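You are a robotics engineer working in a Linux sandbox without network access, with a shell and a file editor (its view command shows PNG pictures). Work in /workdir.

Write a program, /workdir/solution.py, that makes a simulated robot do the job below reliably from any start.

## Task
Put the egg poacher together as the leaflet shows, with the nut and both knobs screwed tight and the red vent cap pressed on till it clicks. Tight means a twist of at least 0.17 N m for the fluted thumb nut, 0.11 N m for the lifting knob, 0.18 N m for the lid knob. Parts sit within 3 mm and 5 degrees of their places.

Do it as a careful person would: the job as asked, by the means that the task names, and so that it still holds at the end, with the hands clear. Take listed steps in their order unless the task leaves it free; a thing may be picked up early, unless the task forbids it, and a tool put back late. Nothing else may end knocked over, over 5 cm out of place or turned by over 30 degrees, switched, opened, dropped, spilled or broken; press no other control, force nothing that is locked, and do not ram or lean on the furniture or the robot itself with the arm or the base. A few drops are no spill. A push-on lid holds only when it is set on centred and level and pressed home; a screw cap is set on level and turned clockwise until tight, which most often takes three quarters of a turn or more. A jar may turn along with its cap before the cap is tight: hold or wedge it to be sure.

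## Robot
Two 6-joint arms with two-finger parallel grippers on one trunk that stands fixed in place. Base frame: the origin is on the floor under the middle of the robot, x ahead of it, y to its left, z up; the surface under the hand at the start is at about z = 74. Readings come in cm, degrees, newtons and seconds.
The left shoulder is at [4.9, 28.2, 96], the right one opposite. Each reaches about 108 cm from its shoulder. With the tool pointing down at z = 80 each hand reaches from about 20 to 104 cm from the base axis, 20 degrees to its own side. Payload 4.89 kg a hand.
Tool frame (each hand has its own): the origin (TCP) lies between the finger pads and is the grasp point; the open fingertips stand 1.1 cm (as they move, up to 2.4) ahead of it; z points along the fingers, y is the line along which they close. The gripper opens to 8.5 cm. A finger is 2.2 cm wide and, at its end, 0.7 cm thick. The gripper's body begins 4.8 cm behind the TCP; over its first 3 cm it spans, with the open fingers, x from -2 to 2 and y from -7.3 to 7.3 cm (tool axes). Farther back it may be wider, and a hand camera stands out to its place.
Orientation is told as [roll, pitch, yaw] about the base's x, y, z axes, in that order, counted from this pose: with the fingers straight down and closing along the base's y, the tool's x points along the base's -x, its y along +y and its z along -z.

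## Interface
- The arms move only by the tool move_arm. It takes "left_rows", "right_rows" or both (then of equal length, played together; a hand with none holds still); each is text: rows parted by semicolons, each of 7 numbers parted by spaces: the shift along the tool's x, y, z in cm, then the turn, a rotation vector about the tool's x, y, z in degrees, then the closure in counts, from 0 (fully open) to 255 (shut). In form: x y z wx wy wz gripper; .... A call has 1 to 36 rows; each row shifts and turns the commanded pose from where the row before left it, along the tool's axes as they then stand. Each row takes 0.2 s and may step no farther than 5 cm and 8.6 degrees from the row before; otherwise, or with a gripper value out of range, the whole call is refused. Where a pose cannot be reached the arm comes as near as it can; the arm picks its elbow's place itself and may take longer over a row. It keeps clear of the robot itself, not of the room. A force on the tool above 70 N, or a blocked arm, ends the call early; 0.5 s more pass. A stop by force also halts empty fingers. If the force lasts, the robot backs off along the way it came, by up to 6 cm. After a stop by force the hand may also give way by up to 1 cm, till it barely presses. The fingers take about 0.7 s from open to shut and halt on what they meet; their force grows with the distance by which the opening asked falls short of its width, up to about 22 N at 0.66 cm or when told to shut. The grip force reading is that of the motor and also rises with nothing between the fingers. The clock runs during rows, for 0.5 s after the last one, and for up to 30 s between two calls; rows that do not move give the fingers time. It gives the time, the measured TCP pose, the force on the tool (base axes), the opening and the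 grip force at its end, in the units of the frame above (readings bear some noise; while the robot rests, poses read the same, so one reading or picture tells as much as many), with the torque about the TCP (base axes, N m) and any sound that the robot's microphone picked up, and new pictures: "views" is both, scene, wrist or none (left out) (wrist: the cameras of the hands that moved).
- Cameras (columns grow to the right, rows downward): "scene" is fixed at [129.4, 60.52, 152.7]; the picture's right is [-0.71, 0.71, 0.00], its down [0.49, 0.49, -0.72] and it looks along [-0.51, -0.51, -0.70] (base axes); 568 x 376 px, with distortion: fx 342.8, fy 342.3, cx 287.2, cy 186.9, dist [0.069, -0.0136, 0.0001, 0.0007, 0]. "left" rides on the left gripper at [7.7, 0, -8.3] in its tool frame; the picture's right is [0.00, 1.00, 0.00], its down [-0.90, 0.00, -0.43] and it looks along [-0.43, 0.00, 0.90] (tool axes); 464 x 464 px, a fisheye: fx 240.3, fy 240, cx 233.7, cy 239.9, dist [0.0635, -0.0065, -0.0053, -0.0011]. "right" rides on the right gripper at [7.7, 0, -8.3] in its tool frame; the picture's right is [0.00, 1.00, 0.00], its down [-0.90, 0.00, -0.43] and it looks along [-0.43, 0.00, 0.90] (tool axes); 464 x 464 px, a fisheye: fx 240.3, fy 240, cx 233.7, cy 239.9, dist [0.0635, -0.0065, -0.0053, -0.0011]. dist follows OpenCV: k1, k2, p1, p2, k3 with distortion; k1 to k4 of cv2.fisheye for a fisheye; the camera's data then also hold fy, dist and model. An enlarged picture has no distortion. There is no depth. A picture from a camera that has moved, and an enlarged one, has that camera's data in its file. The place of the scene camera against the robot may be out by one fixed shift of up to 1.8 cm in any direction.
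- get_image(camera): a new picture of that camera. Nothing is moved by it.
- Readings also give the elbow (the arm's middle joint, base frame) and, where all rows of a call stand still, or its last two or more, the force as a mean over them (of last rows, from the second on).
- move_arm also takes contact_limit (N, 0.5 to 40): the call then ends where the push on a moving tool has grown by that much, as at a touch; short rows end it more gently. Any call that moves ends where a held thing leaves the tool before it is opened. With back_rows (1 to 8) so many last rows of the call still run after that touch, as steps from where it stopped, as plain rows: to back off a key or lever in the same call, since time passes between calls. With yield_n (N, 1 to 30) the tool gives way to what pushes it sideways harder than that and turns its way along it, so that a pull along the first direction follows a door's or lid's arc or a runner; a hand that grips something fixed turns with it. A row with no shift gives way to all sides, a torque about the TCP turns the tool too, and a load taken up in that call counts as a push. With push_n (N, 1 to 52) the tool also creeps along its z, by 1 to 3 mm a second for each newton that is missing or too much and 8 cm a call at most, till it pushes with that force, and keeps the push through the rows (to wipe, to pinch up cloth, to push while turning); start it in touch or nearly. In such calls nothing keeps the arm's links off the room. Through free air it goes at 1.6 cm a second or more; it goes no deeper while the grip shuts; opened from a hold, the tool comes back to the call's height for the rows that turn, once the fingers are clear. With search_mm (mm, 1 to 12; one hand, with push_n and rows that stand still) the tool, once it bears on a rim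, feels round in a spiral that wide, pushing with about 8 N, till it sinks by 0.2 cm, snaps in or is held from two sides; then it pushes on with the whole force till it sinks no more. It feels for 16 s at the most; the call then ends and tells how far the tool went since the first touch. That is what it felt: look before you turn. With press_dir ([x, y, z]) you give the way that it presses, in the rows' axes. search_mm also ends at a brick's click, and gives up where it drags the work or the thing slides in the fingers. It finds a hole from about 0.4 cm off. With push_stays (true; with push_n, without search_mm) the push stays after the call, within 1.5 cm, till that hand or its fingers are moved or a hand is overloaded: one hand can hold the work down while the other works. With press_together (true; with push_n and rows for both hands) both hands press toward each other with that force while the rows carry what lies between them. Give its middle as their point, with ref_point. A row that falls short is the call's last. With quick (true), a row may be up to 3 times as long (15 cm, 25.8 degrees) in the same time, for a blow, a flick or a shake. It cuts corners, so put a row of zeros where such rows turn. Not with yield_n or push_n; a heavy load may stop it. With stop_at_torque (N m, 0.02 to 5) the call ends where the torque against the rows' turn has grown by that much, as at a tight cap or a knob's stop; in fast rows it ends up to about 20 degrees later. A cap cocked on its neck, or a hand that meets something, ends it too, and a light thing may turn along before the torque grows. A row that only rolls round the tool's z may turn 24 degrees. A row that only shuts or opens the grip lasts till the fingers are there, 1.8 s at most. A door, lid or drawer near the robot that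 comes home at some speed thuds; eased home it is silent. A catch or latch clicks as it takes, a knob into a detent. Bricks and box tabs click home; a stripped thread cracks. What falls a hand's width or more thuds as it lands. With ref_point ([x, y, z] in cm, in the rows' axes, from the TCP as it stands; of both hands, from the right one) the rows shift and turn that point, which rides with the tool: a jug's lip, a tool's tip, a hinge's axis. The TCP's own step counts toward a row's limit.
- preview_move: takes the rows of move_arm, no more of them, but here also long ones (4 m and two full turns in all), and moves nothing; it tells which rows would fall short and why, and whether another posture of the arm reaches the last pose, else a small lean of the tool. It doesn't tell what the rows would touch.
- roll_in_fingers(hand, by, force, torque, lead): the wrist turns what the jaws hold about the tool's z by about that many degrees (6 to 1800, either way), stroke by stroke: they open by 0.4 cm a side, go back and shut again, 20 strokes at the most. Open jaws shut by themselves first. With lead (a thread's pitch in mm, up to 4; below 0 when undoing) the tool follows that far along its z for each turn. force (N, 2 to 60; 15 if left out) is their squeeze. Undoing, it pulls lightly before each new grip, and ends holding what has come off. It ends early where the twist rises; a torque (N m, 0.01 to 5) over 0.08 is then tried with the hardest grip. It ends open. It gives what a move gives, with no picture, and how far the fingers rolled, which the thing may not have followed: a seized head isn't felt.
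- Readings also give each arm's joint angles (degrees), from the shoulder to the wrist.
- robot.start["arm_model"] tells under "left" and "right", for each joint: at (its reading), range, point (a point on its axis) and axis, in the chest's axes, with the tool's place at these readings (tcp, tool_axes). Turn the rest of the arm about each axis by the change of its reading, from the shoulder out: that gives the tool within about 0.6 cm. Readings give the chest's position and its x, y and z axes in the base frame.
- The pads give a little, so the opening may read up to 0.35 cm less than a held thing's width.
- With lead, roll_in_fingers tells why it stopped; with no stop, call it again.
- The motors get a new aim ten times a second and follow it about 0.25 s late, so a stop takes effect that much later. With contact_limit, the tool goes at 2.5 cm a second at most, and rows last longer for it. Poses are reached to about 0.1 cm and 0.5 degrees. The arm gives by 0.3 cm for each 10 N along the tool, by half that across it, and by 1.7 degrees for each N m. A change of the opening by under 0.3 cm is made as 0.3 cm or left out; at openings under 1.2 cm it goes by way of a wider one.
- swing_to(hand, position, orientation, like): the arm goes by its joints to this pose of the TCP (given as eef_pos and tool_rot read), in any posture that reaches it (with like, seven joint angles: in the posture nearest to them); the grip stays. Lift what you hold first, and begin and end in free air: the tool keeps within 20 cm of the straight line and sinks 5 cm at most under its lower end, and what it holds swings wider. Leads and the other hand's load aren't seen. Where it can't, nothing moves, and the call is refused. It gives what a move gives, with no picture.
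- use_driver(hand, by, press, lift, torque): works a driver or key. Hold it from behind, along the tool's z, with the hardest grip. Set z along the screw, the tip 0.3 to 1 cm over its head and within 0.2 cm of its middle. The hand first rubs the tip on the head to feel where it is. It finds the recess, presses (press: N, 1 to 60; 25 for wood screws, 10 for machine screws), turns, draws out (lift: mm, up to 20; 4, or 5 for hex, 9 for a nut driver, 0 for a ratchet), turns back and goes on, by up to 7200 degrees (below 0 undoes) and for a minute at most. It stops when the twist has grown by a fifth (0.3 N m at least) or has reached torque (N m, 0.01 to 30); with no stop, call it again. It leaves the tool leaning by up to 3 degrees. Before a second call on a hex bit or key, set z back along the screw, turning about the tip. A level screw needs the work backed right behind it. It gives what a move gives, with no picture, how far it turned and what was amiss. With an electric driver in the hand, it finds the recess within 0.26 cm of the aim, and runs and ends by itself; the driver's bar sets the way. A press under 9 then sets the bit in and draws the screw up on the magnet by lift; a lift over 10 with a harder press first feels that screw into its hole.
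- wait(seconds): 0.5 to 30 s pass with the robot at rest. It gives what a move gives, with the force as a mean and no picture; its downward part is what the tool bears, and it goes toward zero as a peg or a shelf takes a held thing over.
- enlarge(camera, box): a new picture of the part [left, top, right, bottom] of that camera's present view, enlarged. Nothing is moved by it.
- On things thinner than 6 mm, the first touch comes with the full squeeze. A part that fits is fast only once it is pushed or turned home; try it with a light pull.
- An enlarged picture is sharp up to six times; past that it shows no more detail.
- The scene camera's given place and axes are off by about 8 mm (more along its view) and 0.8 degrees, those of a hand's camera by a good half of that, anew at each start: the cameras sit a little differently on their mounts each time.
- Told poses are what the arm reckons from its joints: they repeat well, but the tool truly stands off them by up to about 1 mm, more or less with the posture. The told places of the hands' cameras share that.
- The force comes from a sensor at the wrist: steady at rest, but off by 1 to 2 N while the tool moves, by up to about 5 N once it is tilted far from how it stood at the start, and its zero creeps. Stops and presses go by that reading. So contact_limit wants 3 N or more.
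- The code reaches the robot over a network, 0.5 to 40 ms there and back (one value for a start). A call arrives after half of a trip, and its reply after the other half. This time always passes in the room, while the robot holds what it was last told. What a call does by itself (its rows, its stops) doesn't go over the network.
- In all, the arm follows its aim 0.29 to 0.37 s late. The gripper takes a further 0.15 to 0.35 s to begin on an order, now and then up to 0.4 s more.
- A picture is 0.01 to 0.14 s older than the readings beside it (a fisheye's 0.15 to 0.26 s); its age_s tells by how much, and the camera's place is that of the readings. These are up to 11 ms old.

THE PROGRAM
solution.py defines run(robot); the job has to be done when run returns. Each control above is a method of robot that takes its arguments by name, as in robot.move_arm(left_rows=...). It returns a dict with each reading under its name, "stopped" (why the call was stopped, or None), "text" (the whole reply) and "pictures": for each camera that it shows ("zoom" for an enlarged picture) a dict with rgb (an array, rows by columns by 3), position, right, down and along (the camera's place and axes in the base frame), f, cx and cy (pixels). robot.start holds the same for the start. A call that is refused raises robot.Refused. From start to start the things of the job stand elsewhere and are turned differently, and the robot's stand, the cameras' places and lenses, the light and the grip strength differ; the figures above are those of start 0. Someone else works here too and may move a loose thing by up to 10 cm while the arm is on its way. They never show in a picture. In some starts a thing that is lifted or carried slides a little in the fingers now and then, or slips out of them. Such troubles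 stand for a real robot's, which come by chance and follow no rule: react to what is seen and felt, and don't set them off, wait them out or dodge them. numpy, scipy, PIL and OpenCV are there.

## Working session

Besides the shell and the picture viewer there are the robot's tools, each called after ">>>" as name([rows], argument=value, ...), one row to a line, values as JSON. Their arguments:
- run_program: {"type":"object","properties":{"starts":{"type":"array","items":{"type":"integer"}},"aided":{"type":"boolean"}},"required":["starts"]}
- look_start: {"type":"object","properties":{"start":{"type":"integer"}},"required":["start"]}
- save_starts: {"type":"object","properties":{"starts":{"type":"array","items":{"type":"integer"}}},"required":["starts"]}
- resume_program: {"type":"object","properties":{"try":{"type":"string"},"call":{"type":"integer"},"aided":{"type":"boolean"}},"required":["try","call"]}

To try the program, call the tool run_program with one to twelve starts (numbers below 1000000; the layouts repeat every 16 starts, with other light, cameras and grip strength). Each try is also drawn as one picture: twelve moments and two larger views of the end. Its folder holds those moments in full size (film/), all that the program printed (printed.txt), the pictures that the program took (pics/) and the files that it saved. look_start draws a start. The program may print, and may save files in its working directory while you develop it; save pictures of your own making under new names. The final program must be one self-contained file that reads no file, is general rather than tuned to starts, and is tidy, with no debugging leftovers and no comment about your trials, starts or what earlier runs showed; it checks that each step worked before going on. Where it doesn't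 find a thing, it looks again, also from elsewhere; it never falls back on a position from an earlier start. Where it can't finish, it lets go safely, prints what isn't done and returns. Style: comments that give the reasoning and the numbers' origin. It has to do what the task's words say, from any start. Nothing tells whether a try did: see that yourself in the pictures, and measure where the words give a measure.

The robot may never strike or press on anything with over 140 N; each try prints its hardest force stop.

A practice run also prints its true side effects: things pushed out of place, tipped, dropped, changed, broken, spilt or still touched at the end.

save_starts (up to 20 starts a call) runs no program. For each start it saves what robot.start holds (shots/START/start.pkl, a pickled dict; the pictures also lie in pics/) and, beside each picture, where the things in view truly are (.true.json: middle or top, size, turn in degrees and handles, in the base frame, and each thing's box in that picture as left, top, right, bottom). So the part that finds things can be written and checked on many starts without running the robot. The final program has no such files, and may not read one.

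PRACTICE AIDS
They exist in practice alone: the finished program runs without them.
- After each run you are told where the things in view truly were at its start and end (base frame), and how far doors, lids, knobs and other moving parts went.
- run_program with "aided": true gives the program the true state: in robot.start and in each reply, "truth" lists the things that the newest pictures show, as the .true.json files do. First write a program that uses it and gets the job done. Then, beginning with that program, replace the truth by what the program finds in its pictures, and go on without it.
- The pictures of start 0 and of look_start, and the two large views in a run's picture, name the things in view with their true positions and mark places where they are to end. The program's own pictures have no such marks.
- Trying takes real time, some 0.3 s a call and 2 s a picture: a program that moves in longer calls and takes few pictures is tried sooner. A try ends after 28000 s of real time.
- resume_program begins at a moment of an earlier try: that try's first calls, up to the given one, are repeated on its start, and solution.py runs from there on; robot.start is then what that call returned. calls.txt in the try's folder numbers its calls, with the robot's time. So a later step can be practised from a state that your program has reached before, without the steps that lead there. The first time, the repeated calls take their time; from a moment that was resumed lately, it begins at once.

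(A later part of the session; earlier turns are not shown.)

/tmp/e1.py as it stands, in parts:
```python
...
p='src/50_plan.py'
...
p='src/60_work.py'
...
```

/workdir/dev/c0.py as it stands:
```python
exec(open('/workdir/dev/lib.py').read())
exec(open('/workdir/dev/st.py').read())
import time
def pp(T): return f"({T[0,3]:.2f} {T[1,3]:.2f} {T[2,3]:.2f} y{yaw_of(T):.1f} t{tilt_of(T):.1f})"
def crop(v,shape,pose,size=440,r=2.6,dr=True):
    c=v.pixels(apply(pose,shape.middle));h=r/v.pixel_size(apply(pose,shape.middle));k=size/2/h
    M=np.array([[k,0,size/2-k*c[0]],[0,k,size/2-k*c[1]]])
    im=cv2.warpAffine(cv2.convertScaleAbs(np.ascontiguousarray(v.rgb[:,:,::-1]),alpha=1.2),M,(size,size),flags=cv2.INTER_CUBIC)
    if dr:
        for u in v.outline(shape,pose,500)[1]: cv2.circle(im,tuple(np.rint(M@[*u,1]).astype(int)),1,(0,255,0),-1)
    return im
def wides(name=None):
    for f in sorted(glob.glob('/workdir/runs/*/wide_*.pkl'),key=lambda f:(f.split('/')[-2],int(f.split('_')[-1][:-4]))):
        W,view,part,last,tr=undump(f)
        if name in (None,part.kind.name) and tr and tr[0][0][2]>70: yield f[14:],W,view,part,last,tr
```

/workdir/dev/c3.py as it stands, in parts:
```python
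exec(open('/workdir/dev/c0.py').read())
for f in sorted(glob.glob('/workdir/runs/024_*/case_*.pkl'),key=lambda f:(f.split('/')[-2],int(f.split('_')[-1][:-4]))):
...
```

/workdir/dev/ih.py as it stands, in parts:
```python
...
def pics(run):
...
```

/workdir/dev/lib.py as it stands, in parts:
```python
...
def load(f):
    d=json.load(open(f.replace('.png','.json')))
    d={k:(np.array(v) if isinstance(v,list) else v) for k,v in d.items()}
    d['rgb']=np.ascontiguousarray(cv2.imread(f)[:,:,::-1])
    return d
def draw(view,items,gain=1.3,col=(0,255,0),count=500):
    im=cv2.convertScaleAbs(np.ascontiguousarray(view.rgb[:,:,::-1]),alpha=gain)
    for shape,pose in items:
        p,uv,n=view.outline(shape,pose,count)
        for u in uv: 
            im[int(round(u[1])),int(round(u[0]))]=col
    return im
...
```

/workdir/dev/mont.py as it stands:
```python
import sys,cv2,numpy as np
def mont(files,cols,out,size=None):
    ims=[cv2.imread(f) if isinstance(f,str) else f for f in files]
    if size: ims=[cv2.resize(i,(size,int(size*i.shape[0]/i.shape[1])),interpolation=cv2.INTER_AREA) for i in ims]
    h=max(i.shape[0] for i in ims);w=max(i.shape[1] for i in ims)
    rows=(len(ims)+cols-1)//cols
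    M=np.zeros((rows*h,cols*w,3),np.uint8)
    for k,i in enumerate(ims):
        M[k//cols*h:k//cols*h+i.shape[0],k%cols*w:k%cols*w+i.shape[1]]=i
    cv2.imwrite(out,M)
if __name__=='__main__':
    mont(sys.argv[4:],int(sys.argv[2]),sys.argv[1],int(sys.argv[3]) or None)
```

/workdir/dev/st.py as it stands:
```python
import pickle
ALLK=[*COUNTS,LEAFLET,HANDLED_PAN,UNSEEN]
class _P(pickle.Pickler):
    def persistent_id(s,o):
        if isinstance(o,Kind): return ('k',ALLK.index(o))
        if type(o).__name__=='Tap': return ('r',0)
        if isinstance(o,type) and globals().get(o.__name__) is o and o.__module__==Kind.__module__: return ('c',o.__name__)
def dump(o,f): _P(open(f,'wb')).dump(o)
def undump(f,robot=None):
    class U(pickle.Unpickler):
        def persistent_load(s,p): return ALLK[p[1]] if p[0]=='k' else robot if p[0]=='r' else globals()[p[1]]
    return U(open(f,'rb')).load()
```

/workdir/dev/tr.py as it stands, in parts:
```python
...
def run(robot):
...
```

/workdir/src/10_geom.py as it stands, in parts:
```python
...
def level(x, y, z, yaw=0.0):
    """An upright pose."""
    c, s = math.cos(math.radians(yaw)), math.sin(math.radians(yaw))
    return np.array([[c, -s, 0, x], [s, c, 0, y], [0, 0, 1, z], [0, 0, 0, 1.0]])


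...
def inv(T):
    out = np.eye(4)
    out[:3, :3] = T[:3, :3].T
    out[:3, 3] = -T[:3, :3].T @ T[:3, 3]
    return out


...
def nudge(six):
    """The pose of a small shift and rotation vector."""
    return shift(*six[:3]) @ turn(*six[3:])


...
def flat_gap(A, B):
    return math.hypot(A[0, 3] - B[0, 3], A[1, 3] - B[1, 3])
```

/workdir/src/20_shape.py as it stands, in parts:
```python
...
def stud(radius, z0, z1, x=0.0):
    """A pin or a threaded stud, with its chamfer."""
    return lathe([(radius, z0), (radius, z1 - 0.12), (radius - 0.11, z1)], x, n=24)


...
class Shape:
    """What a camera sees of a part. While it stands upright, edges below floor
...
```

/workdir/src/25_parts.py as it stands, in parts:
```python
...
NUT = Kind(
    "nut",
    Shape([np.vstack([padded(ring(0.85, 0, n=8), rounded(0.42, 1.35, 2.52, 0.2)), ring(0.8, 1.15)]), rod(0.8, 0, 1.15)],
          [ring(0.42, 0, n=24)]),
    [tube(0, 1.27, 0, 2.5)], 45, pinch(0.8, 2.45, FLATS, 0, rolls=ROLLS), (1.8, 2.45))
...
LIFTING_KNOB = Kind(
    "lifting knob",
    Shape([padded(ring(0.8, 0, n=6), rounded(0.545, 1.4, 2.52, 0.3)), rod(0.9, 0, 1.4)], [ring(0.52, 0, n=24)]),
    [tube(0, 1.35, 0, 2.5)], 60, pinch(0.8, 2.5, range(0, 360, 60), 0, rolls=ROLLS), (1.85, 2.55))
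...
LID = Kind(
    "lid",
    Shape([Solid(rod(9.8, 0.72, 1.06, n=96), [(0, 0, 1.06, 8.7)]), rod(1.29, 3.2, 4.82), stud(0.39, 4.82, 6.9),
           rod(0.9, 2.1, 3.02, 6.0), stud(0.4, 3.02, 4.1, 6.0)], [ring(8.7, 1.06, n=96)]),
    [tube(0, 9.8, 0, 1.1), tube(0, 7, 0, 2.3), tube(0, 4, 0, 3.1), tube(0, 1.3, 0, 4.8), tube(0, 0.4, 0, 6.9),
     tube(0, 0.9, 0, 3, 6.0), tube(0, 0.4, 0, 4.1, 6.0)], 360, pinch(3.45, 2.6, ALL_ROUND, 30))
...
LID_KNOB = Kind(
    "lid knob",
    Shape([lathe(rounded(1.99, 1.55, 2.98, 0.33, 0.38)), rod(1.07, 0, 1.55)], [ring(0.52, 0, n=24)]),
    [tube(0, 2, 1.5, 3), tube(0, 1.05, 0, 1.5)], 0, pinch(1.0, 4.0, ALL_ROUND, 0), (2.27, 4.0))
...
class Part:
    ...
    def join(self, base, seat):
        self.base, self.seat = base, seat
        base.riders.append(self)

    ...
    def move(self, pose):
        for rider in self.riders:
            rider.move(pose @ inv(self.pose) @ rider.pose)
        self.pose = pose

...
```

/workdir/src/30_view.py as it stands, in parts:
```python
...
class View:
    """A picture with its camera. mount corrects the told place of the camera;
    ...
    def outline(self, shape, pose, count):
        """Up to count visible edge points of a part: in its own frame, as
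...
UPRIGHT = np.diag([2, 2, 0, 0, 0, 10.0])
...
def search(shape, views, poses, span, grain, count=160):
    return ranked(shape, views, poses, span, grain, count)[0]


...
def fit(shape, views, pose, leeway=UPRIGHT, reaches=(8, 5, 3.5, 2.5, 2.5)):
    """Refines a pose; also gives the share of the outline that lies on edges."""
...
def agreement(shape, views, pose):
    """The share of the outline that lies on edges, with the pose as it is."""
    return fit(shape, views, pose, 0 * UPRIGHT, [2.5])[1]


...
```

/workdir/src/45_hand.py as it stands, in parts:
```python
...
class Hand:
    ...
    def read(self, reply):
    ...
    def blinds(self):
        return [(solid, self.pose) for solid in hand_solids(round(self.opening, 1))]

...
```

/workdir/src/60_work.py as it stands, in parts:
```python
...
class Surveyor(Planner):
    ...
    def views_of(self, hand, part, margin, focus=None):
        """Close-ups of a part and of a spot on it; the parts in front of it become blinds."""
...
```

View /workdir/pics/m.png

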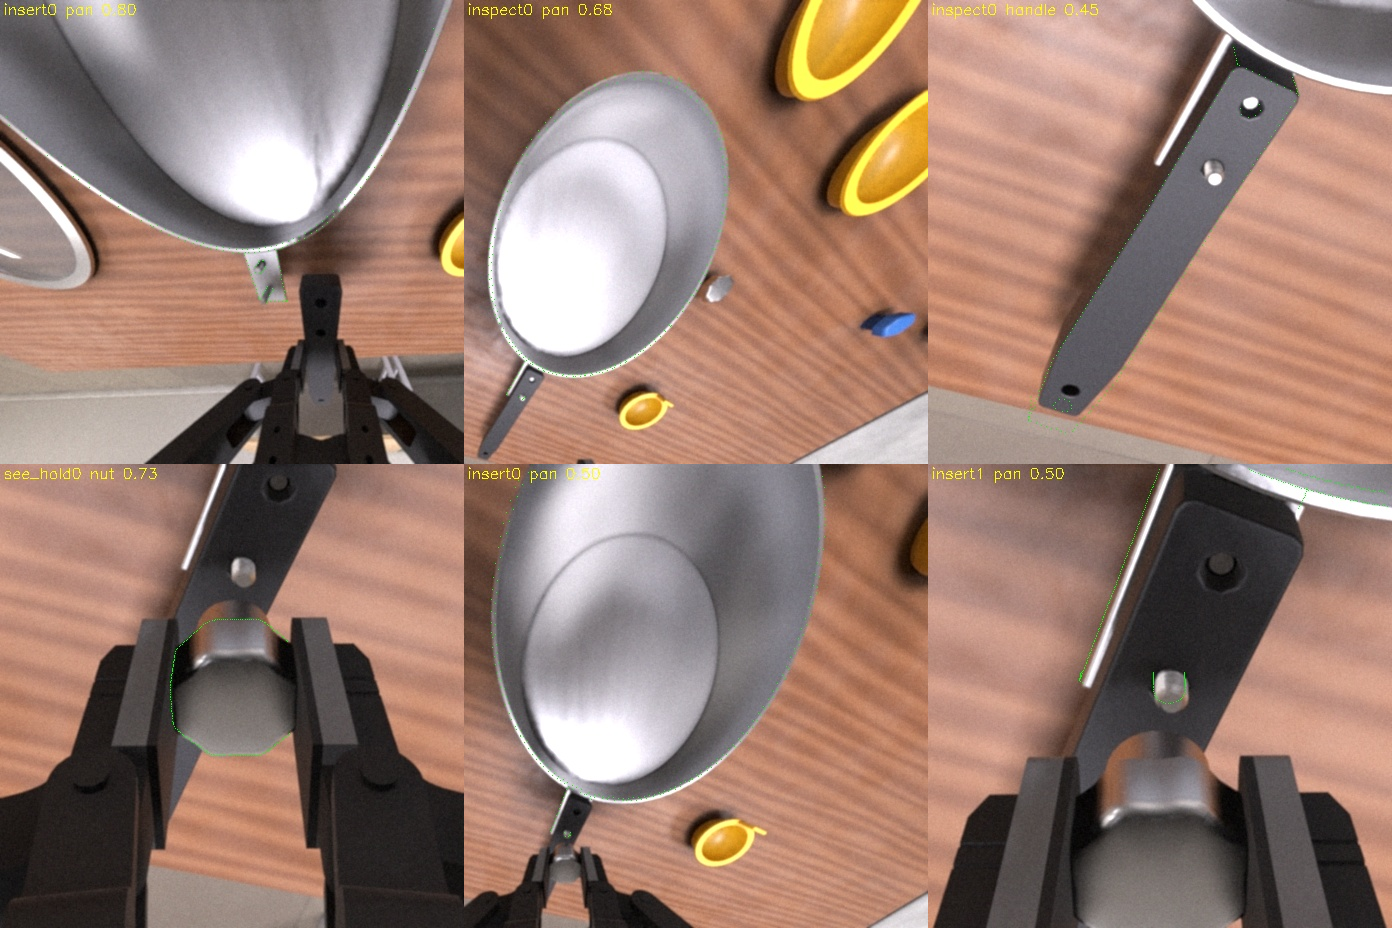

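```bash
cd /workdir; cat > dev/hv.py <<'EOF'
import re,sys,glob
for f in sorted(glob.glob(f'/workdir/runs/{sys.argv[1]}*/log.txt')):
    d={'left':[],'right':[]}
    for l in open(f):
        if l.startswith('TAKE'): m=re.match(r'TAKE (.*?) \(.*\) (\w+) lean (\d+)',l)
        if l.startswith('hold vs grip'):
            v=l.split('[')[1].split(']')[0].split();d[m[2]].append(f"{m[1][:4]}{m[3]}:{v[0]},{v[1]}")
    for h in d: print(f.split('/')[-2],h[0],' '.join(d[h]))
EOF
python3 dev/hv.py 025; grep -h "LOWERED nut\|LOWERED li.* knob" runs/02[5]*/log.txt runs/01[789]*/log.txt | awk '{print $2,$(NF-3)}' | sort | paste -s | fold -w 200
```

```text
025_start39 l hand22:-0.05,0.12 hand32:-0.06,0.06 hand0:0.04,0.05 nut0:-0.06,-0.01 triv0:-0.01,0.04 plat0:-0.04,0.03 lift27:-0.09,-0.04 lift0:-0.12,-0.00 cup0:-0.02,-0.02 cup0:-0.07,0.09 cup22:-0.05,0.15 cup37:-0.08,-0.02 cup12:-0.06,0.00 fing0:-0.04,-0.01 lid 0:-0.08,0.01 vent22:-0.08,-0.03 vent6:-0.15,-0.01
025_start39 r cup0:-0.04,-0.12 lid17:0.04,-0.01 lid 0:-0.05,-0.11
025_start41 l hand16:0.11,-0.20 cup0:0.01,-0.07 hand0:-0.03,-0.04 nut0:0.03,-0.09 triv0:-0.02,-0.05 plat6:-0.01,-0.07 lift12:0.09,-0.10 lift0:-0.02,-0.09 cup0:-0.10,-0.04 cup0:0.03,0.00 cup0:0.01,-0.06 cup22:-0.01,-0.02
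025_start41 r hand27:-0.03,-0.01
025_start42 l hand27:0.07,-0.03 hand0:0.04,0.01 nut0:-0.02,0.04 triv0:0.02,0.00 lift0:0.02,0.02 cup0:0.02,-0.00 cup0:-0.05,0.02 cup27:0.00,0.02 cup0:-0.06,-0.04 vent32:0.04,0.02 vent0:-0.11,0.00
025_start42 r plat0:-0.02,0.05 cup0:0.05,0.01 lid0:-0.00,0.04 fing22:0.01,0.02 lid 0:-0.02,0.02
025_start48 l hand27:0.02,-0.14 hand0:0.01,-0.08 nut0:-0.06,-0.16 triv0:0.01,-0.09 lift23:-0.04,-0.19 lift0:-0.08,-0.14 cup0:0.02,-0.13 cup0:0.02,-0.12 cup22:-0.07,0.02 cup0:-0.02,-0.13 vent6:-0.06,-0.17
025_start48 r plat0:0.10,-0.09 cup0:-0.03,-0.10 lid12:0.06,-0.00 fing0:-0.00,-0.05 lid 0:-0.03,-0.07
025_start54 l hand27:0.07,0.03 hand0:-0.01,0.03 nut0:0.05,0.04 triv0:0.10,0.01 lift0:0.04,0.00 cup12:-0.05,-0.01 cup0:0.06,0.04 cup0:0.00,-0.01
025_start54 r plat0:0.08,0.05 cup0:0.04,-0.06 lid0:0.12,0.03 fing0:0.00,-0.05 lid 0:-0.16,0.01 vent12:-0.03,-0.08
025_start59 l nut36:0.00,-0.00 nut6:-0.09,-0.02 triv0:-0.04,-0.04 lift0:-0.06,-0.02 cup0:0.08,-0.04 cup0:0.03,-0.02 vent0:-0.04,-0.02
025_start59 r hand17:0.05,-0.08 nut0:0.09,-0.10 nut0:0.01,-0.04 plat0:0.03,-0.11 cup0:0.08,0.03 cup0:-0.00,0.00 lid0:0.04,-0.07 fing0:0.01,-0.08 lid 0:-0.02,-0.10
lid 0.00	lid 0.56	lid 0.56	lid 0.57	lid 0.58	lid 0.58	lid 0.59	lid 0.60	lid 0.61	lid 0.66	lid 0.66	lifting -0.01	lifting 
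-0.01	lifting 0.07	lifting 0.67	lifting 0.69	lifting 0.70	lifting 0.71	lifting 0.73	lifting 0.74	lifting 0.74	lifting 0.75	lifting 0.76	lifting 0.76	lifting 0.76	
lifting 0.85	nut -0.01	nut -0.01	nut -0.04	nut 0.01	nut 0.56	nut 0.57	nut 0.63	nut 0.63	nut 0.65	nut 0.66	nut 0.67	nut 0.68
	nut 0.68	nut 0.74	nut 0.74	nut 0.76	nut 0.78	nut 0.80	nut 0.81
```

```bash
cd /workdir; ls runs/025_start59/pics | sed -n 60,66p; cat runs/025_start59/pics/113*.json | head -c 900; echo; ls runs/025_start59/state*; cat dev/lib.py | head -40
```

```text
038_zoom.png
040_zoom.json
040_zoom.png
041_zoom.json
041_zoom.png
042_zoom.json
042_zoom.png

runs/025_start59/state_102.pkl
runs/025_start59/state_122.pkl
runs/025_start59/state_133.pkl
runs/025_start59/state_286.pkl
runs/025_start59/state_289.pkl
runs/025_start59/state_307.pkl
runs/025_start59/state_322.pkl
runs/025_start59/state_340.pkl
runs/025_start59/state_344.pkl
runs/025_start59/state_436.pkl
runs/025_start59/state_453.pkl
runs/025_start59/state_455.pkl
runs/025_start59/state_482.pkl
runs/025_start59/state_486.pkl
runs/025_start59/state_505.pkl
runs/025_start59/state_509.pkl
runs/025_start59/state_529.pkl
runs/025_start59/state_533.pkl
runs/025_start59/state_551.pkl
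runs/025_start59/state_555.pkl
runs/025_start59/state_573.pkl
runs/025_start59/state_575.pkl
runs/025_start59/state_591.pkl
runs/025_start59/state_594.pkl
runs/025_start59/state_645.pkl
runs/025_start59/state_648.pkl
runs/025_start59/state_665.pkl
runs/025_start59/state_70.pkl
runs/025_start59/state_99.pkl
import sys,glob,json,os
sys.path.insert(0,'/workdir/dev')
for f in sorted(glob.glob('/workdir/src/[0-8]*.py')): exec(compile(open(f).read(),f,'exec'))
from mont import mont
from scipy.spatial import cKDTree
def load(f):
    d=json.load(open(f.replace('.png','.json')))
    d={k:(np.array(v) if isinstance(v,list) else v) for k,v in d.items()}
    d['rgb']=np.ascontiguousarray(cv2.imread(f)[:,:,::-1])
    return d
def draw(view,items,gain=1.3,col=(0,255,0),count=500):
    im=cv2.convertScaleAbs(np.ascontiguousarray(view.rgb[:,:,::-1]),alpha=gain)
    for shape,pose in items:
        p,uv,n=view.outline(shape,pose,count)
        for u in uv: 
            im[int(round(u[1])),int(round(u[0]))]=col
    return im
def fitdims(make,par,free,views,pose,sigma=ANY_HEIGHT,mount=None,reaches=(14,10,7,5,4,3,3,2.5),sp=0.3):
    par=dict(par);first=pose;p0=dict(par)
    for reach in reaches:
        sh=make(**par);pert=[make(**{**par,k:par[k]+0.01}) for k in free]
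        O=[];W=[];J=[]
        for v in views:
            if mount is not None: v.pose=v.told@mount
            o,w,a,b=edge_terms(sh,v,pose,reach)
            if not len(o): continue
            pts,uv,n=v.outline(sh,pose,400)
            eye=apply(inv(pose),v.pose[:3,3]);cols=[]
            for s2 in pert:
                q,al=s2.edge_points(eye,0.01);d,i=cKDTree(q).query(pts)
                cols.append(np.where(d<0.03,((v.pixels(apply(pose,q[i]))-uv)*n).sum(1)/0.01,0))
            O.append(o);W.append(w);J.append(np.c_[a,b,np.array(cols).T.reshape(len(o),-1)])
        O,W,J=map(np.concatenate,(O,W,J))
        sg=np.r_[sigma,[0.5 if mount is not None else 1e-5]*6,[sp]*len(free)]
        st=robust_step(O,W,J,reach,sg,np.r_[six_of(inv(first)@pose),six_of(mount) if mount is not None else np.zeros(6),[par[k]-p0[k] for k in free]])
        pose=pose@nudge(st[:6])
        if mount is not None: mount=mount@nudge(st[6:12])
        for k,d in zip(free,st[12:]): par[k]+=d
    print({k:round(float(par[k]),3) for k in free},'pose',pose[:3,3].round(3),round(yaw_of(pose),2),'share',np.mean(W*(abs(O)<1.3)).round(2),'med',np.median(abs(O[W>.5])).round(2), '' if mount is None else six_of(mount).round(3))
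    return par,pose,mountcat: 'runs/025_start59/pics/113*.json': No such file or directory
```

```bash
cd /workdir/dev; cat > c4.py <<'EOF'
exec(open('/workdir/dev/c0.py').read())
import re,pickle
def P(s):
    v=re.match(r'\((\S+) (\S+) (\S+) y(\S+) t',s);return level(*map(float,v.groups()))
def cases(run):
    files=sorted(glob.glob(run+'/pics/*.png'));files=[f for f in files if not os.path.basename(f).startswith('000')]
    states=sorted(int(f.split('_')[-1][:-4]) for f in glob.glob(run+'/state_*.pkl'));pics=[];k=0
    for l in open(run+'/log.txt'):
        if l.startswith('  #'):
            n=int(l.split()[0][1:])
            if ' enlarge ' in l or ' get_image ' in l: pics.append(files[k]);k+=1;cam=re.search(r"'camera': '(\w+)'",l)[1]
            elif ' op' in l: op=float(re.search(r' op(\S+)',l)[1])
        if l.startswith('see see_hold'): m=re.match(r'see see_hold (.*?) (\(.*?\))',l);held=m[1],P(m[2])
        if l.startswith('see insert'):
            m=re.match(r'see insert (.*?) (\(.*?\)) moved \[(.*)\] share (.*)',l)
            W=undump(f'{run}/state_{max(s for s in states if s<n)}.pkl');h=[h for h in W.hands if h.name==cam][0]
            base=[p for p in W.parts if p.kind.name==m[1]][0];part=[p for p in W.parts if p.kind.name==held[0] and p.loose][0]
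            part.pose=held[1];pose=P(m[2]);before=pose@inv(nudge(np.array(m[3].split(),float)));base.move(before)
            vs=[View(load(f),h.mount) for f in pics[-2:]];h.pose=vs[0].told@inv(h.camera);h.opening=op;h.part=None
            for v in vs: v.blinds=h.blinds()
            it=iter(vs);h.close_up=lambda *a:next(it)
            vs=W.views_of(h,base,1.0,np.zeros(3))
            for v in vs: v.rgb=v.rgb
            yield f'{run[-7:]}#{n}',part.kind,base.look,vs,before,pose,float(m[4])
if __name__=='__main__':
    out=[c for r in sorted(glob.glob('/workdir/runs/025_*')) for c in cases(r) if c[1] is not LID]
    dump(out,'/workdir/dev/ins.pkl');print(len(out))
EOF
python3 c4.py; cat > c5.py <<'EOF'
exec(open('/workdir/dev/c0.py').read())
ims=[]
for tag,kind,look,vs,before,pose,sh in undump('/workdir/dev/ins.pkl'):
    a=fit(look.shape,vs[1:],pose,0*UPRIGHT,[2.5])[1]
    t=time.time();f=search(look.shape,vs[1:],[pose],0.35,0.04)
    L=np.diag([.1,.1,0,0,0,.5])
    s=fit(look.shape,vs[1:],f,L,(4,3,2.5));k=fit(look.shape,vs[1:],pose,L,(4,3,2.5))
    print(tag,kind.name[:6],f'{sh:.2f} n{len(vs[1].outline(look.shape,pose,999)[0])} as is {a:.2f} kept {k[1]:.2f} {(k[0]-pose)[:2,3].round(2)} searched {s[1]:.2f} {(s[0]-pose)[:2,3].round(2)}')
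    if flat_gap(s[0],pose)>0.06 or kind is NUT:
        im=draw(vs[1],[(look.shape,s[0])])
        for u in vs[1].outline(look.shape,pose,300)[1]: im[int(round(u[1])),int(round(u[0]))]=(255,0,255)
        cv2.putText(im,f'{tag} {kind.name} {a:.2f} {k[1]:.2f} {s[1]:.2f}',(3,14),0,.5,(0,255,255));ims.append(im)
ims=ims[:12];ims+=[ims[0]*0]*(-len(ims)%4)
cv2.imwrite('/workdir/pics/m.png',np.vstack([np.hstack(ims[i:i+4]) for i in range(0,len(ims),4)]))
EOF
python3 c5.py
```

```text
72
start39#170 handle 0.73 n759 as is 0.69 kept 0.69 [ 0.02 -0.  ] searched 0.69 [ 0.02 -0.  ]
start39#191 nut 0.71 n247 as is 0.67 kept 0.67 [ 0.   -0.01] searched 0.73 [-0.12 -0.01]
start39#259 trivet 0.87 n0 as is 0.00 kept 0.00 [0. 0.] searched 0.00 [-0.36 -0.08]
start39#291 plate 0.93 n669 as is 0.94 kept 0.90 [0.01 0.  ] searched 0.90 [0.01 0.  ]
start39#327 liftin 0.86 n897 as is 0.84 kept 0.85 [-0. -0.] searched 0.85 [-0. -0.]
start39#427 cup 0.78 n255 as is 0.86 kept 0.87 [-0.01  0.01] searched 0.87 [-0.01  0.01]
start39#460 cup 0.78 n397 as is 0.45 kept 0.46 [-0. -0.] searched 0.46 [-0. -0.]
start39#502 cup 0.82 n282 as is 0.76 kept 0.76 [-0.01  0.  ] searched 0.76 [-0.01  0.  ]
start39#541 cup 0.79 n273 as is 0.95 kept 0.93 [-0. -0.] searched 0.93 [-0. -0.]
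start39#584 finger 0.73 n189 as is 0.44 kept 0.44 [0. 0.] searched 0.51 [ 0.09 -0.08]
start39#622 lid kn 0.78 n64 as is 0.38 kept 0.68 [-0.08  0.02] searched 0.67 [-0.08  0.02]
start39#701 vent c 0.82 n501 as is 0.79 kept 0.79 [0. 0.] searched 0.79 [0. 0.]
start41#162 handle 0.74 n812 as is 0.73 kept 0.70 [-0.01  0.  ] searched 0.70 [-0.01  0.  ]
start41#172 handle 0.74 n820 as is 0.73 kept 0.70 [-0.01  0.  ] searched 0.70 [-0.01  0.  ]
start41#193 nut 0.76 n199 as is 0.81 kept 0.78 [-0.01  0.01] searched 0.82 [-0.01  0.04]
start41#280 trivet 0.78 n0 as is 0.00 kept 0.00 [0. 0.] searched 0.00 [-0.36 -0.08]
start41#300 plate 0.91 n503 as is 0.89 kept 0.92 [0.   0.01] searched 0.92 [0.   0.01]
start41#336 liftin 0.85 n881 as is 0.83 kept 0.84 [0. 0.] searched 0.84 [0. 0.]
start41#439 cup 0.91 n266 as is 0.89 kept 0.86 [-0.01  0.01] searched 0.91 [0.   0.01]
start41#460 cup 0.90 n301 as is 0.89 kept 0.86 [ 0.   -0.01] searched 0.86 [ 0.   -0.01]
start41#481 cup 0.78 n224 as is 0.72 kept 0.73 [-0.    0.01] searched 0.73 [-0.    0.01]
start41#502 cup 0.69 n345 as is 0.65 kept 0.65 [ 0. -0.] searched 0.72 [0.07 0.02]
start42#177 handle 0.77 n787 as is 0.75 kept 0.73 [-0.  0.] searched 0.73 [-0.  0.]
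start42#198 nut 0.81 n226 as is 0.85 kept 0.86 [ 0.02 -0.  ] searched 0.86 [ 0.02 -0.  ]
start42#283 trivet 0.89 n0 as is 0.00 kept 0.00 [0. 0.] searched 0.00 [-0.36 -0.08]
start42#316 plate 0.95 n659 as is 0.90 kept 0.92 [-0.  0.] searched 0.92 [-0.  0.]
start42#338 liftin 0.87 n904 as is 0.86 kept 0.84 [-0.  0.] searched 0.84 [-0.  0.]
start42#438 cup 0.85 n314 as is 0.86 kept 0.89 [-0.  0.] searched 0.89 [-0.  0.]
start42#460 cup 0.93 n183 as is 1.00 kept 1.00 [-0.01  0.01] searched 0.93 [-0.01  0.01]
start42#482 cup 0.92 n257 as is 0.90 kept 0.87 [ 0.01 -0.01] searched 0.87 [ 0.01 -0.01]
start42#518 cup 0.99 n204 as is 1.00 kept 1.00 [-0.01  0.  ] searched 1.00 [-0.01  0.  ]
start42#565 finger 0.90 n0 as is 0.00 kept 0.00 [0. 0.] searched 0.00 [-0.36 -0.08]
start42#584 lid kn 0.90 n76 as is 0.83 kept 0.85 [-0.01  0.01] searched 0.85 [-0.01  0.01]
start42#655 vent c 0.80 n881 as is 0.76 kept 0.71 [ 0.02 -0.  ] searched 0.71 [ 0.02 -0.  ]
start48#118 handle 0.72 n816 as is 0.67 kept 0.63 [-0.01 -0.  ] searched 0.63 [-0.01 -0.  ]
start48#139 nut 0.61 n143 as is 0.72 kept 0.76 [ 0.02 -0.  ] searched 0.57 [-0.11  0.  ]
start48#206 trivet 0.72 n0 as is 0.00 kept 0.00 [0. 0.] searched 0.00 [-0.36 -0.08]
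start48#230 plate 0.75 n646 as is 0.70 kept 0.73 [0.   0.01] searched 0.73 [0.   0.01]
start48#268 liftin 0.82 n857 as is 0.81 kept 0.81 [ 0. -0.] searched 0.81 [ 0. -0.]
start48#366 cup 0.84 n263 as is 0.74 kept 0.75 [-0.01  0.01] searched 0.75 [-0.01  0.01]
start48#392 cup 0.90 n251 as is 0.98 kept 0.98 [0. 0.] searched 0.86 [ 0.   -0.03]
start48#418 cup 0.80 n211 as is 0.81 kept 0.80 [-0.  0.] searched 0.80 [-0.  0.]
start48#458 cup 1.00 n155 as is 1.00 kept 1.00 [-0. -0.] searched 1.00 [-0. -0.]
start48#538 finger 0.64 n196 as is 0.35 kept 0.49 [0.06 0.01] searched 0.46 [0.19 0.02]
start48#557 lid kn 0.69 n62 as is 0.65 kept 0.72 [0.01 0.  ] searched 0.72 [0.01 0.  ]
start48#622 vent c 0.76 n896 as is 0.69 kept 0.68 [ 0.   -0.01] searched 0.68 [ 0.   -0.01]
start54#118 handle 0.75 n788 as is 0.84 kept 0.81 [0.   0.01] searched 0.81 [0.   0.01]
start54#139 nut 0.84 n197 as is 0.77 kept 0.77 [0.01 0.  ] searched 0.77 [0.01 0.  ]
start54#209 trivet 0.78 n0 as is 0.00 kept 0.00 [0. 0.] searched 0.00 [-0.36 -0.08]
start54#247 plate 0.91 n579 as is 0.58 kept 0.60 [0.01 0.01] searched 0.60 [0.01 0.01]
start54#270 liftin 0.75 n863 as is 0.72 kept 0.73 [ 0. -0.] searched 0.73 [ 0. -0.]
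start54#369 cup 0.87 n286 as is 0.90 kept 0.81 [-0.    0.01] searched 0.81 [-0.    0.01]
start54#395 cup 0.78 n338 as is 0.75 kept 0.77 [-0.  0.] searched 0.78 [0.   0.01]
start54#416 cup 0.90 n257 as is 0.98 kept 0.98 [-0.  0.] searched 0.98 [-0.  0.]
start54#437 cup 0.76 n244 as is 0.67 kept 0.68 [0. 0.] searched 0.62 [ 0.02 -0.02]
start54#479 finger 0.77 n175 as is 0.46 kept 0.38 [0.02 0.01] searched 0.38 [0.02 0.01]
start54#499 lid kn 0.83 n60 as is 0.73 kept 1.00 [-0.03  0.  ] searched 1.00 [-0.03  0.  ]
start54#552 vent c 0.84 n340 as is 0.78 kept 0.75 [-0.   -0.01] searched 0.75 [-0.   -0.01]
start59#82 handle 0.82 n709 as is 0.77 kept 0.74 [ 0. -0.] searched 0.74 [ 0. -0.]
start59#92 handle 0.80 n704 as is 0.75 kept 0.75 [ 0.   -0.01] searched 0.75 [ 0.   -0.01]
start59#113 nut 0.50 n295 as is 0.41 kept 0.40 [0.   0.01] searched 0.93 [0.22 0.08]
start59#235 nut 0.74 n312 as is 0.71 kept 0.76 [-0.  0.] searched 0.85 [-0.   -0.11]
start59#301 trivet 0.90 n0 as is 0.00 kept 0.00 [0. 0.] searched 0.00 [-0.36 -0.08]
start59#334 plate 0.75 n604 as is 0.72 kept 0.78 [-0.01  0.01] searched 0.78 [-0.01  0.01]
start59#357 liftin 0.91 n883 as is 0.89 kept 0.90 [0. 0.] searched 0.90 [0. 0.]
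start59#476 cup 0.90 n955 as is 0.31 kept 0.32 [-0.01 -0.  ] searched 0.32 [-0.01 -0.  ]
start59#499 cup 0.82 n230 as is 0.98 kept 0.96 [ 0. -0.] searched 0.90 [ 0.   -0.01]
start59#521 cup 0.79 n239 as is 0.71 kept 0.71 [-0. -0.] searched 0.71 [-0. -0.]
start59#545 cup 0.96 n254 as is 0.97 kept 0.97 [0. 0.] searched 0.97 [0. 0.]
start59#586 finger 0.53 n212 as is 0.30 kept 0.31 [0.01 0.  ] searched 0.40 [0.08 0.03]
start59#605 lid kn 0.68 n124 as is 0.75 kept 0.75 [0.01 0.  ] searched 0.75 [0.01 0.  ]
start59#660 vent c 0.77 n787 as is 0.60 kept 0.59 [ 0. -0.] searched 0.59 [ 0. -0.]
```

View /workdir/pics/m.png

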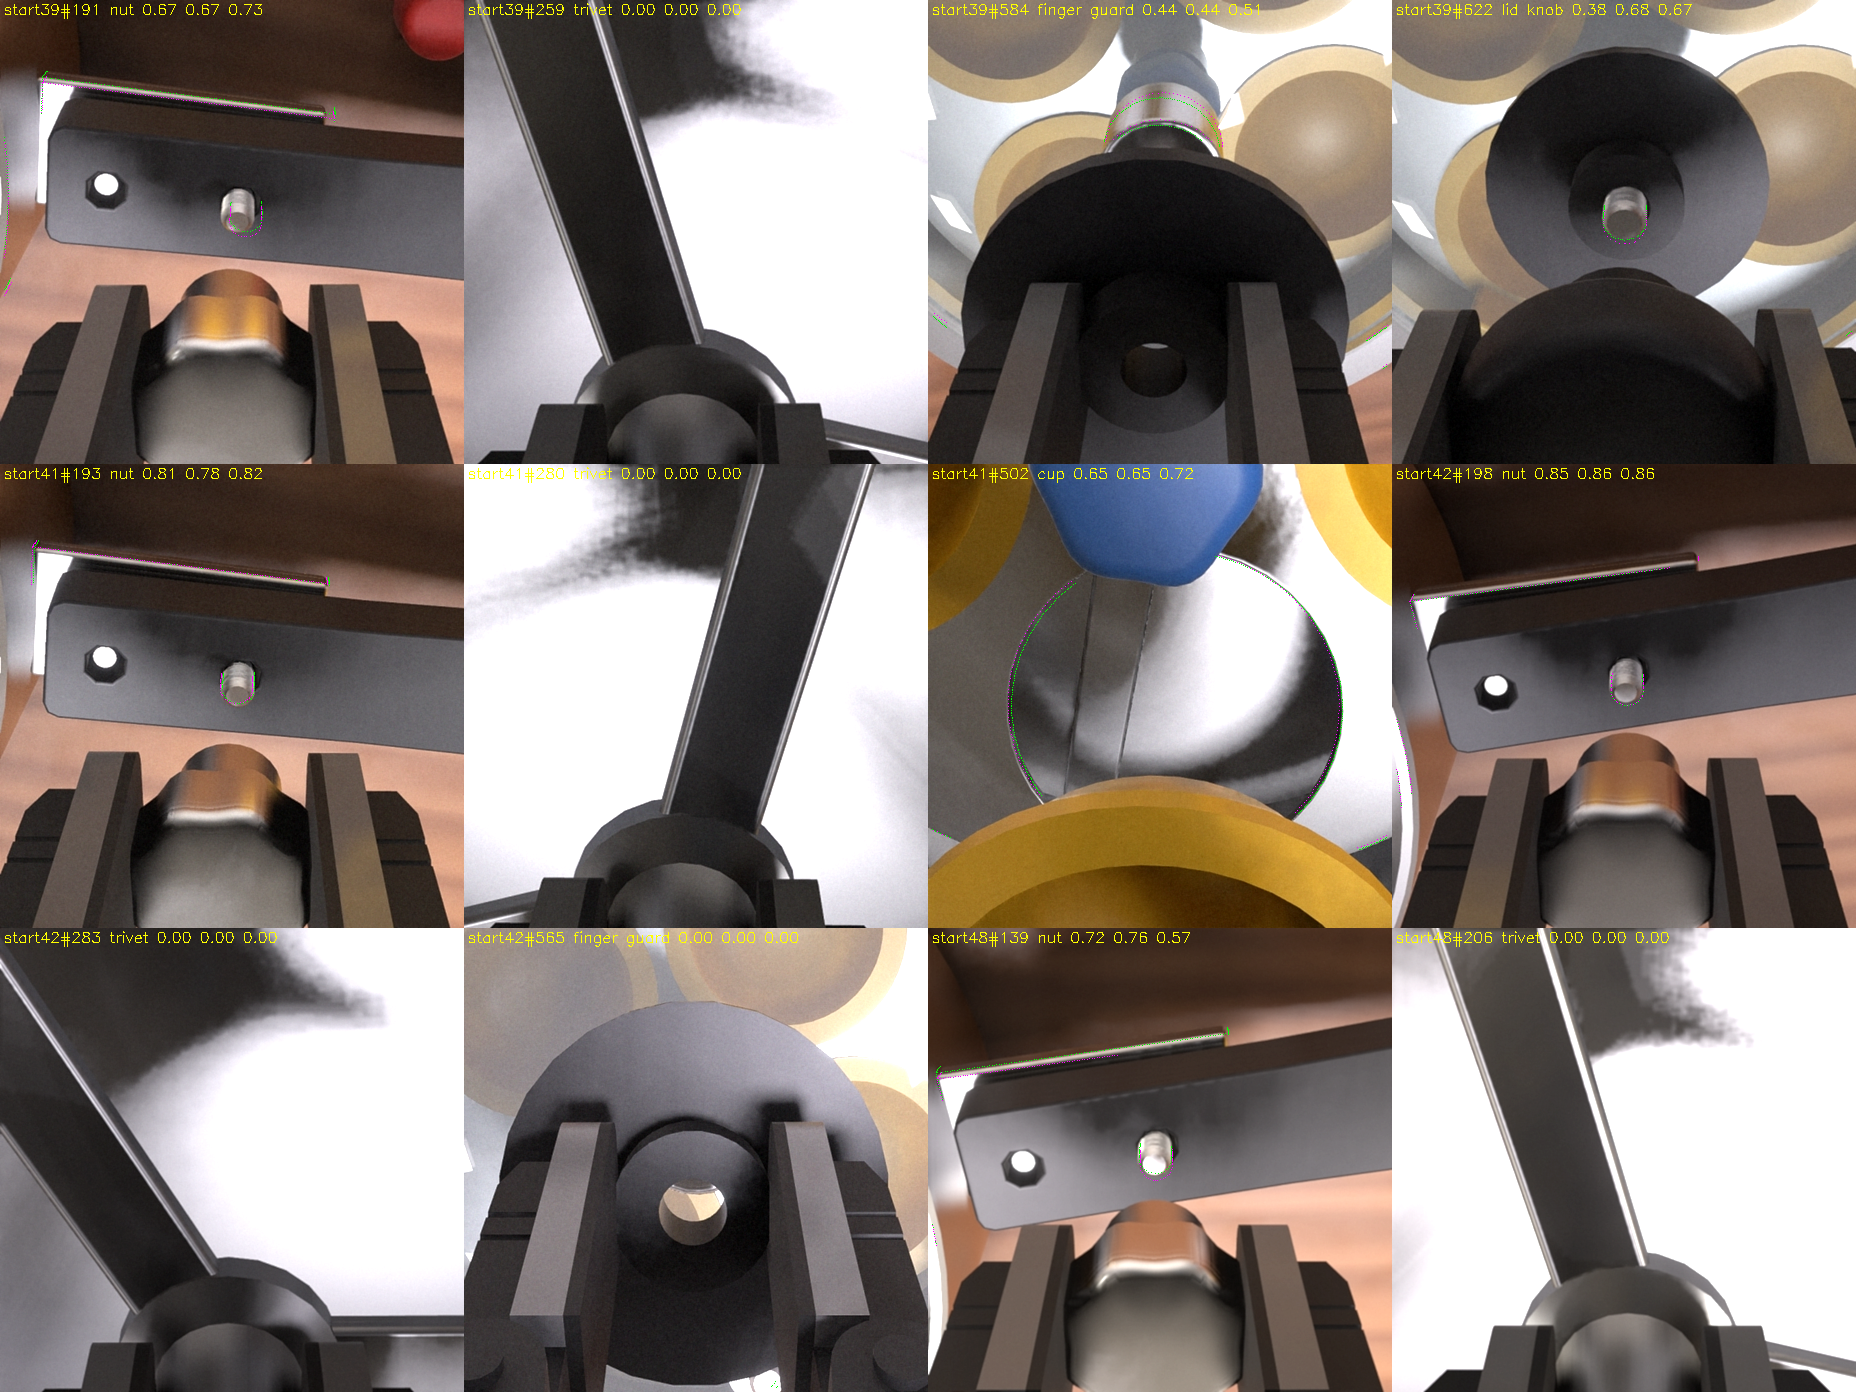

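```bash
cd /workdir/dev; cat > c5.py <<'EOF'
exec(open('/workdir/dev/c4.py').read().split("if __name__")[0])
ims=[]
ST={NUT:Shape([stud(0.29,6.22,7.0,13.6)]),LID_KNOB:Shape([stud(0.39,6.02,6.9)]),LIFTING_KNOB:Shape([stud(0.395,1.85,2.55)])}
for tag,kind,look,vs,before,pose,sh in undump('/workdir/dev/ins.pkl'):
    if kind not in ST: continue
    S=ST[kind];v=copy.copy(vs[1]);v.blinds=[]
    f=search(S,[v],[pose],0.35,0.03)
    L=np.eye(6,2)*.1
    s=fit(S,[v],f,L,(3,2.5));a=agreement(S,[v],pose)
    print(tag,kind.name[:6],f'{sh:.2f} as is {a:.2f} searched {s[1]:.2f} {(f-pose)[:2,3].round(2)} {(s[0]-pose)[:2,3].round(2)}')
    im=crop(v,S,s[0],300,1.0)
    cv2.putText(im,f'{tag} {a:.2f} {s[1]:.2f}',(3,14),0,.5,(0,255,255));ims.append((kind.name,im))
ims=[i for _,i in sorted(ims,key=lambda x:x[0])];ims+=[ims[0]*0]*(-len(ims)%6)
cv2.imwrite('/workdir/pics/m.png',np.vstack([np.hstack(ims[i:i+6]) for i in range(0,len(ims),6)]))
EOF
python3 c5.py
```

```text
start39#191 nut 0.71 as is 0.29 searched 0.73 [-0.06 -0.15] [-0.07 -0.14]
start39#327 liftin 0.86 as is 0.39 searched 0.85 [-0.06  0.  ] [-0.07 -0.  ]
start39#622 lid kn 0.78 as is 0.34 searched 0.68 [-0.06  0.  ] [-0.08  0.02]
start41#193 nut 0.76 as is 0.60 searched 0.80 [0.06 0.03] [0.06 0.04]
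start41#336 liftin 0.85 as is 0.70 searched 0.89 [-0.03  0.  ] [-0.05  0.  ]
start42#198 nut 0.81 as is 0.52 searched 0.71 [-0.06  0.  ] [-0.05  0.01]
start42#338 liftin 0.87 as is 0.40 searched 0.72 [-0.06 -0.06] [-0.06 -0.06]
start42#584 lid kn 0.90 as is 0.86 searched 0.99 [0.03 0.03] [0.01 0.01]
start48#139 nut 0.61 as is 0.50 searched 0.76 [-0.09  0.  ] [-0.1   0.01]
start48#268 liftin 0.82 as is 0.26 searched 0.87 [-0.06  0.06] [-0.05  0.06]
start48#557 lid kn 0.69 as is 0.66 searched 0.82 [0.03 0.03] [0.02 0.01]
start54#139 nut 0.84 as is 0.77 searched 0.73 [ 0.06 -0.03] [ 0.06 -0.02]
start54#270 liftin 0.75 as is 0.82 searched 0.78 [0.06 0.  ] [0.05 0.  ]
start54#499 lid kn 0.83 as is 0.80 searched 0.94 [-0.03  0.  ] [-0.02 -0.  ]
start59#113 nut 0.50 as is 0.34 searched 0.60 [0.18 0.09] [0.19 0.08]
start59#235 nut 0.74 as is 0.20 searched 0.63 [-0.06 -0.15] [-0.04 -0.17]
start59#357 liftin 0.91 as is 0.73 searched 0.91 [-0.03  0.  ] [-0.05  0.  ]
start59#605 lid kn 0.68 as is 0.77 searched 0.78 [0.03 0.  ] [ 0.02 -0.01]
```

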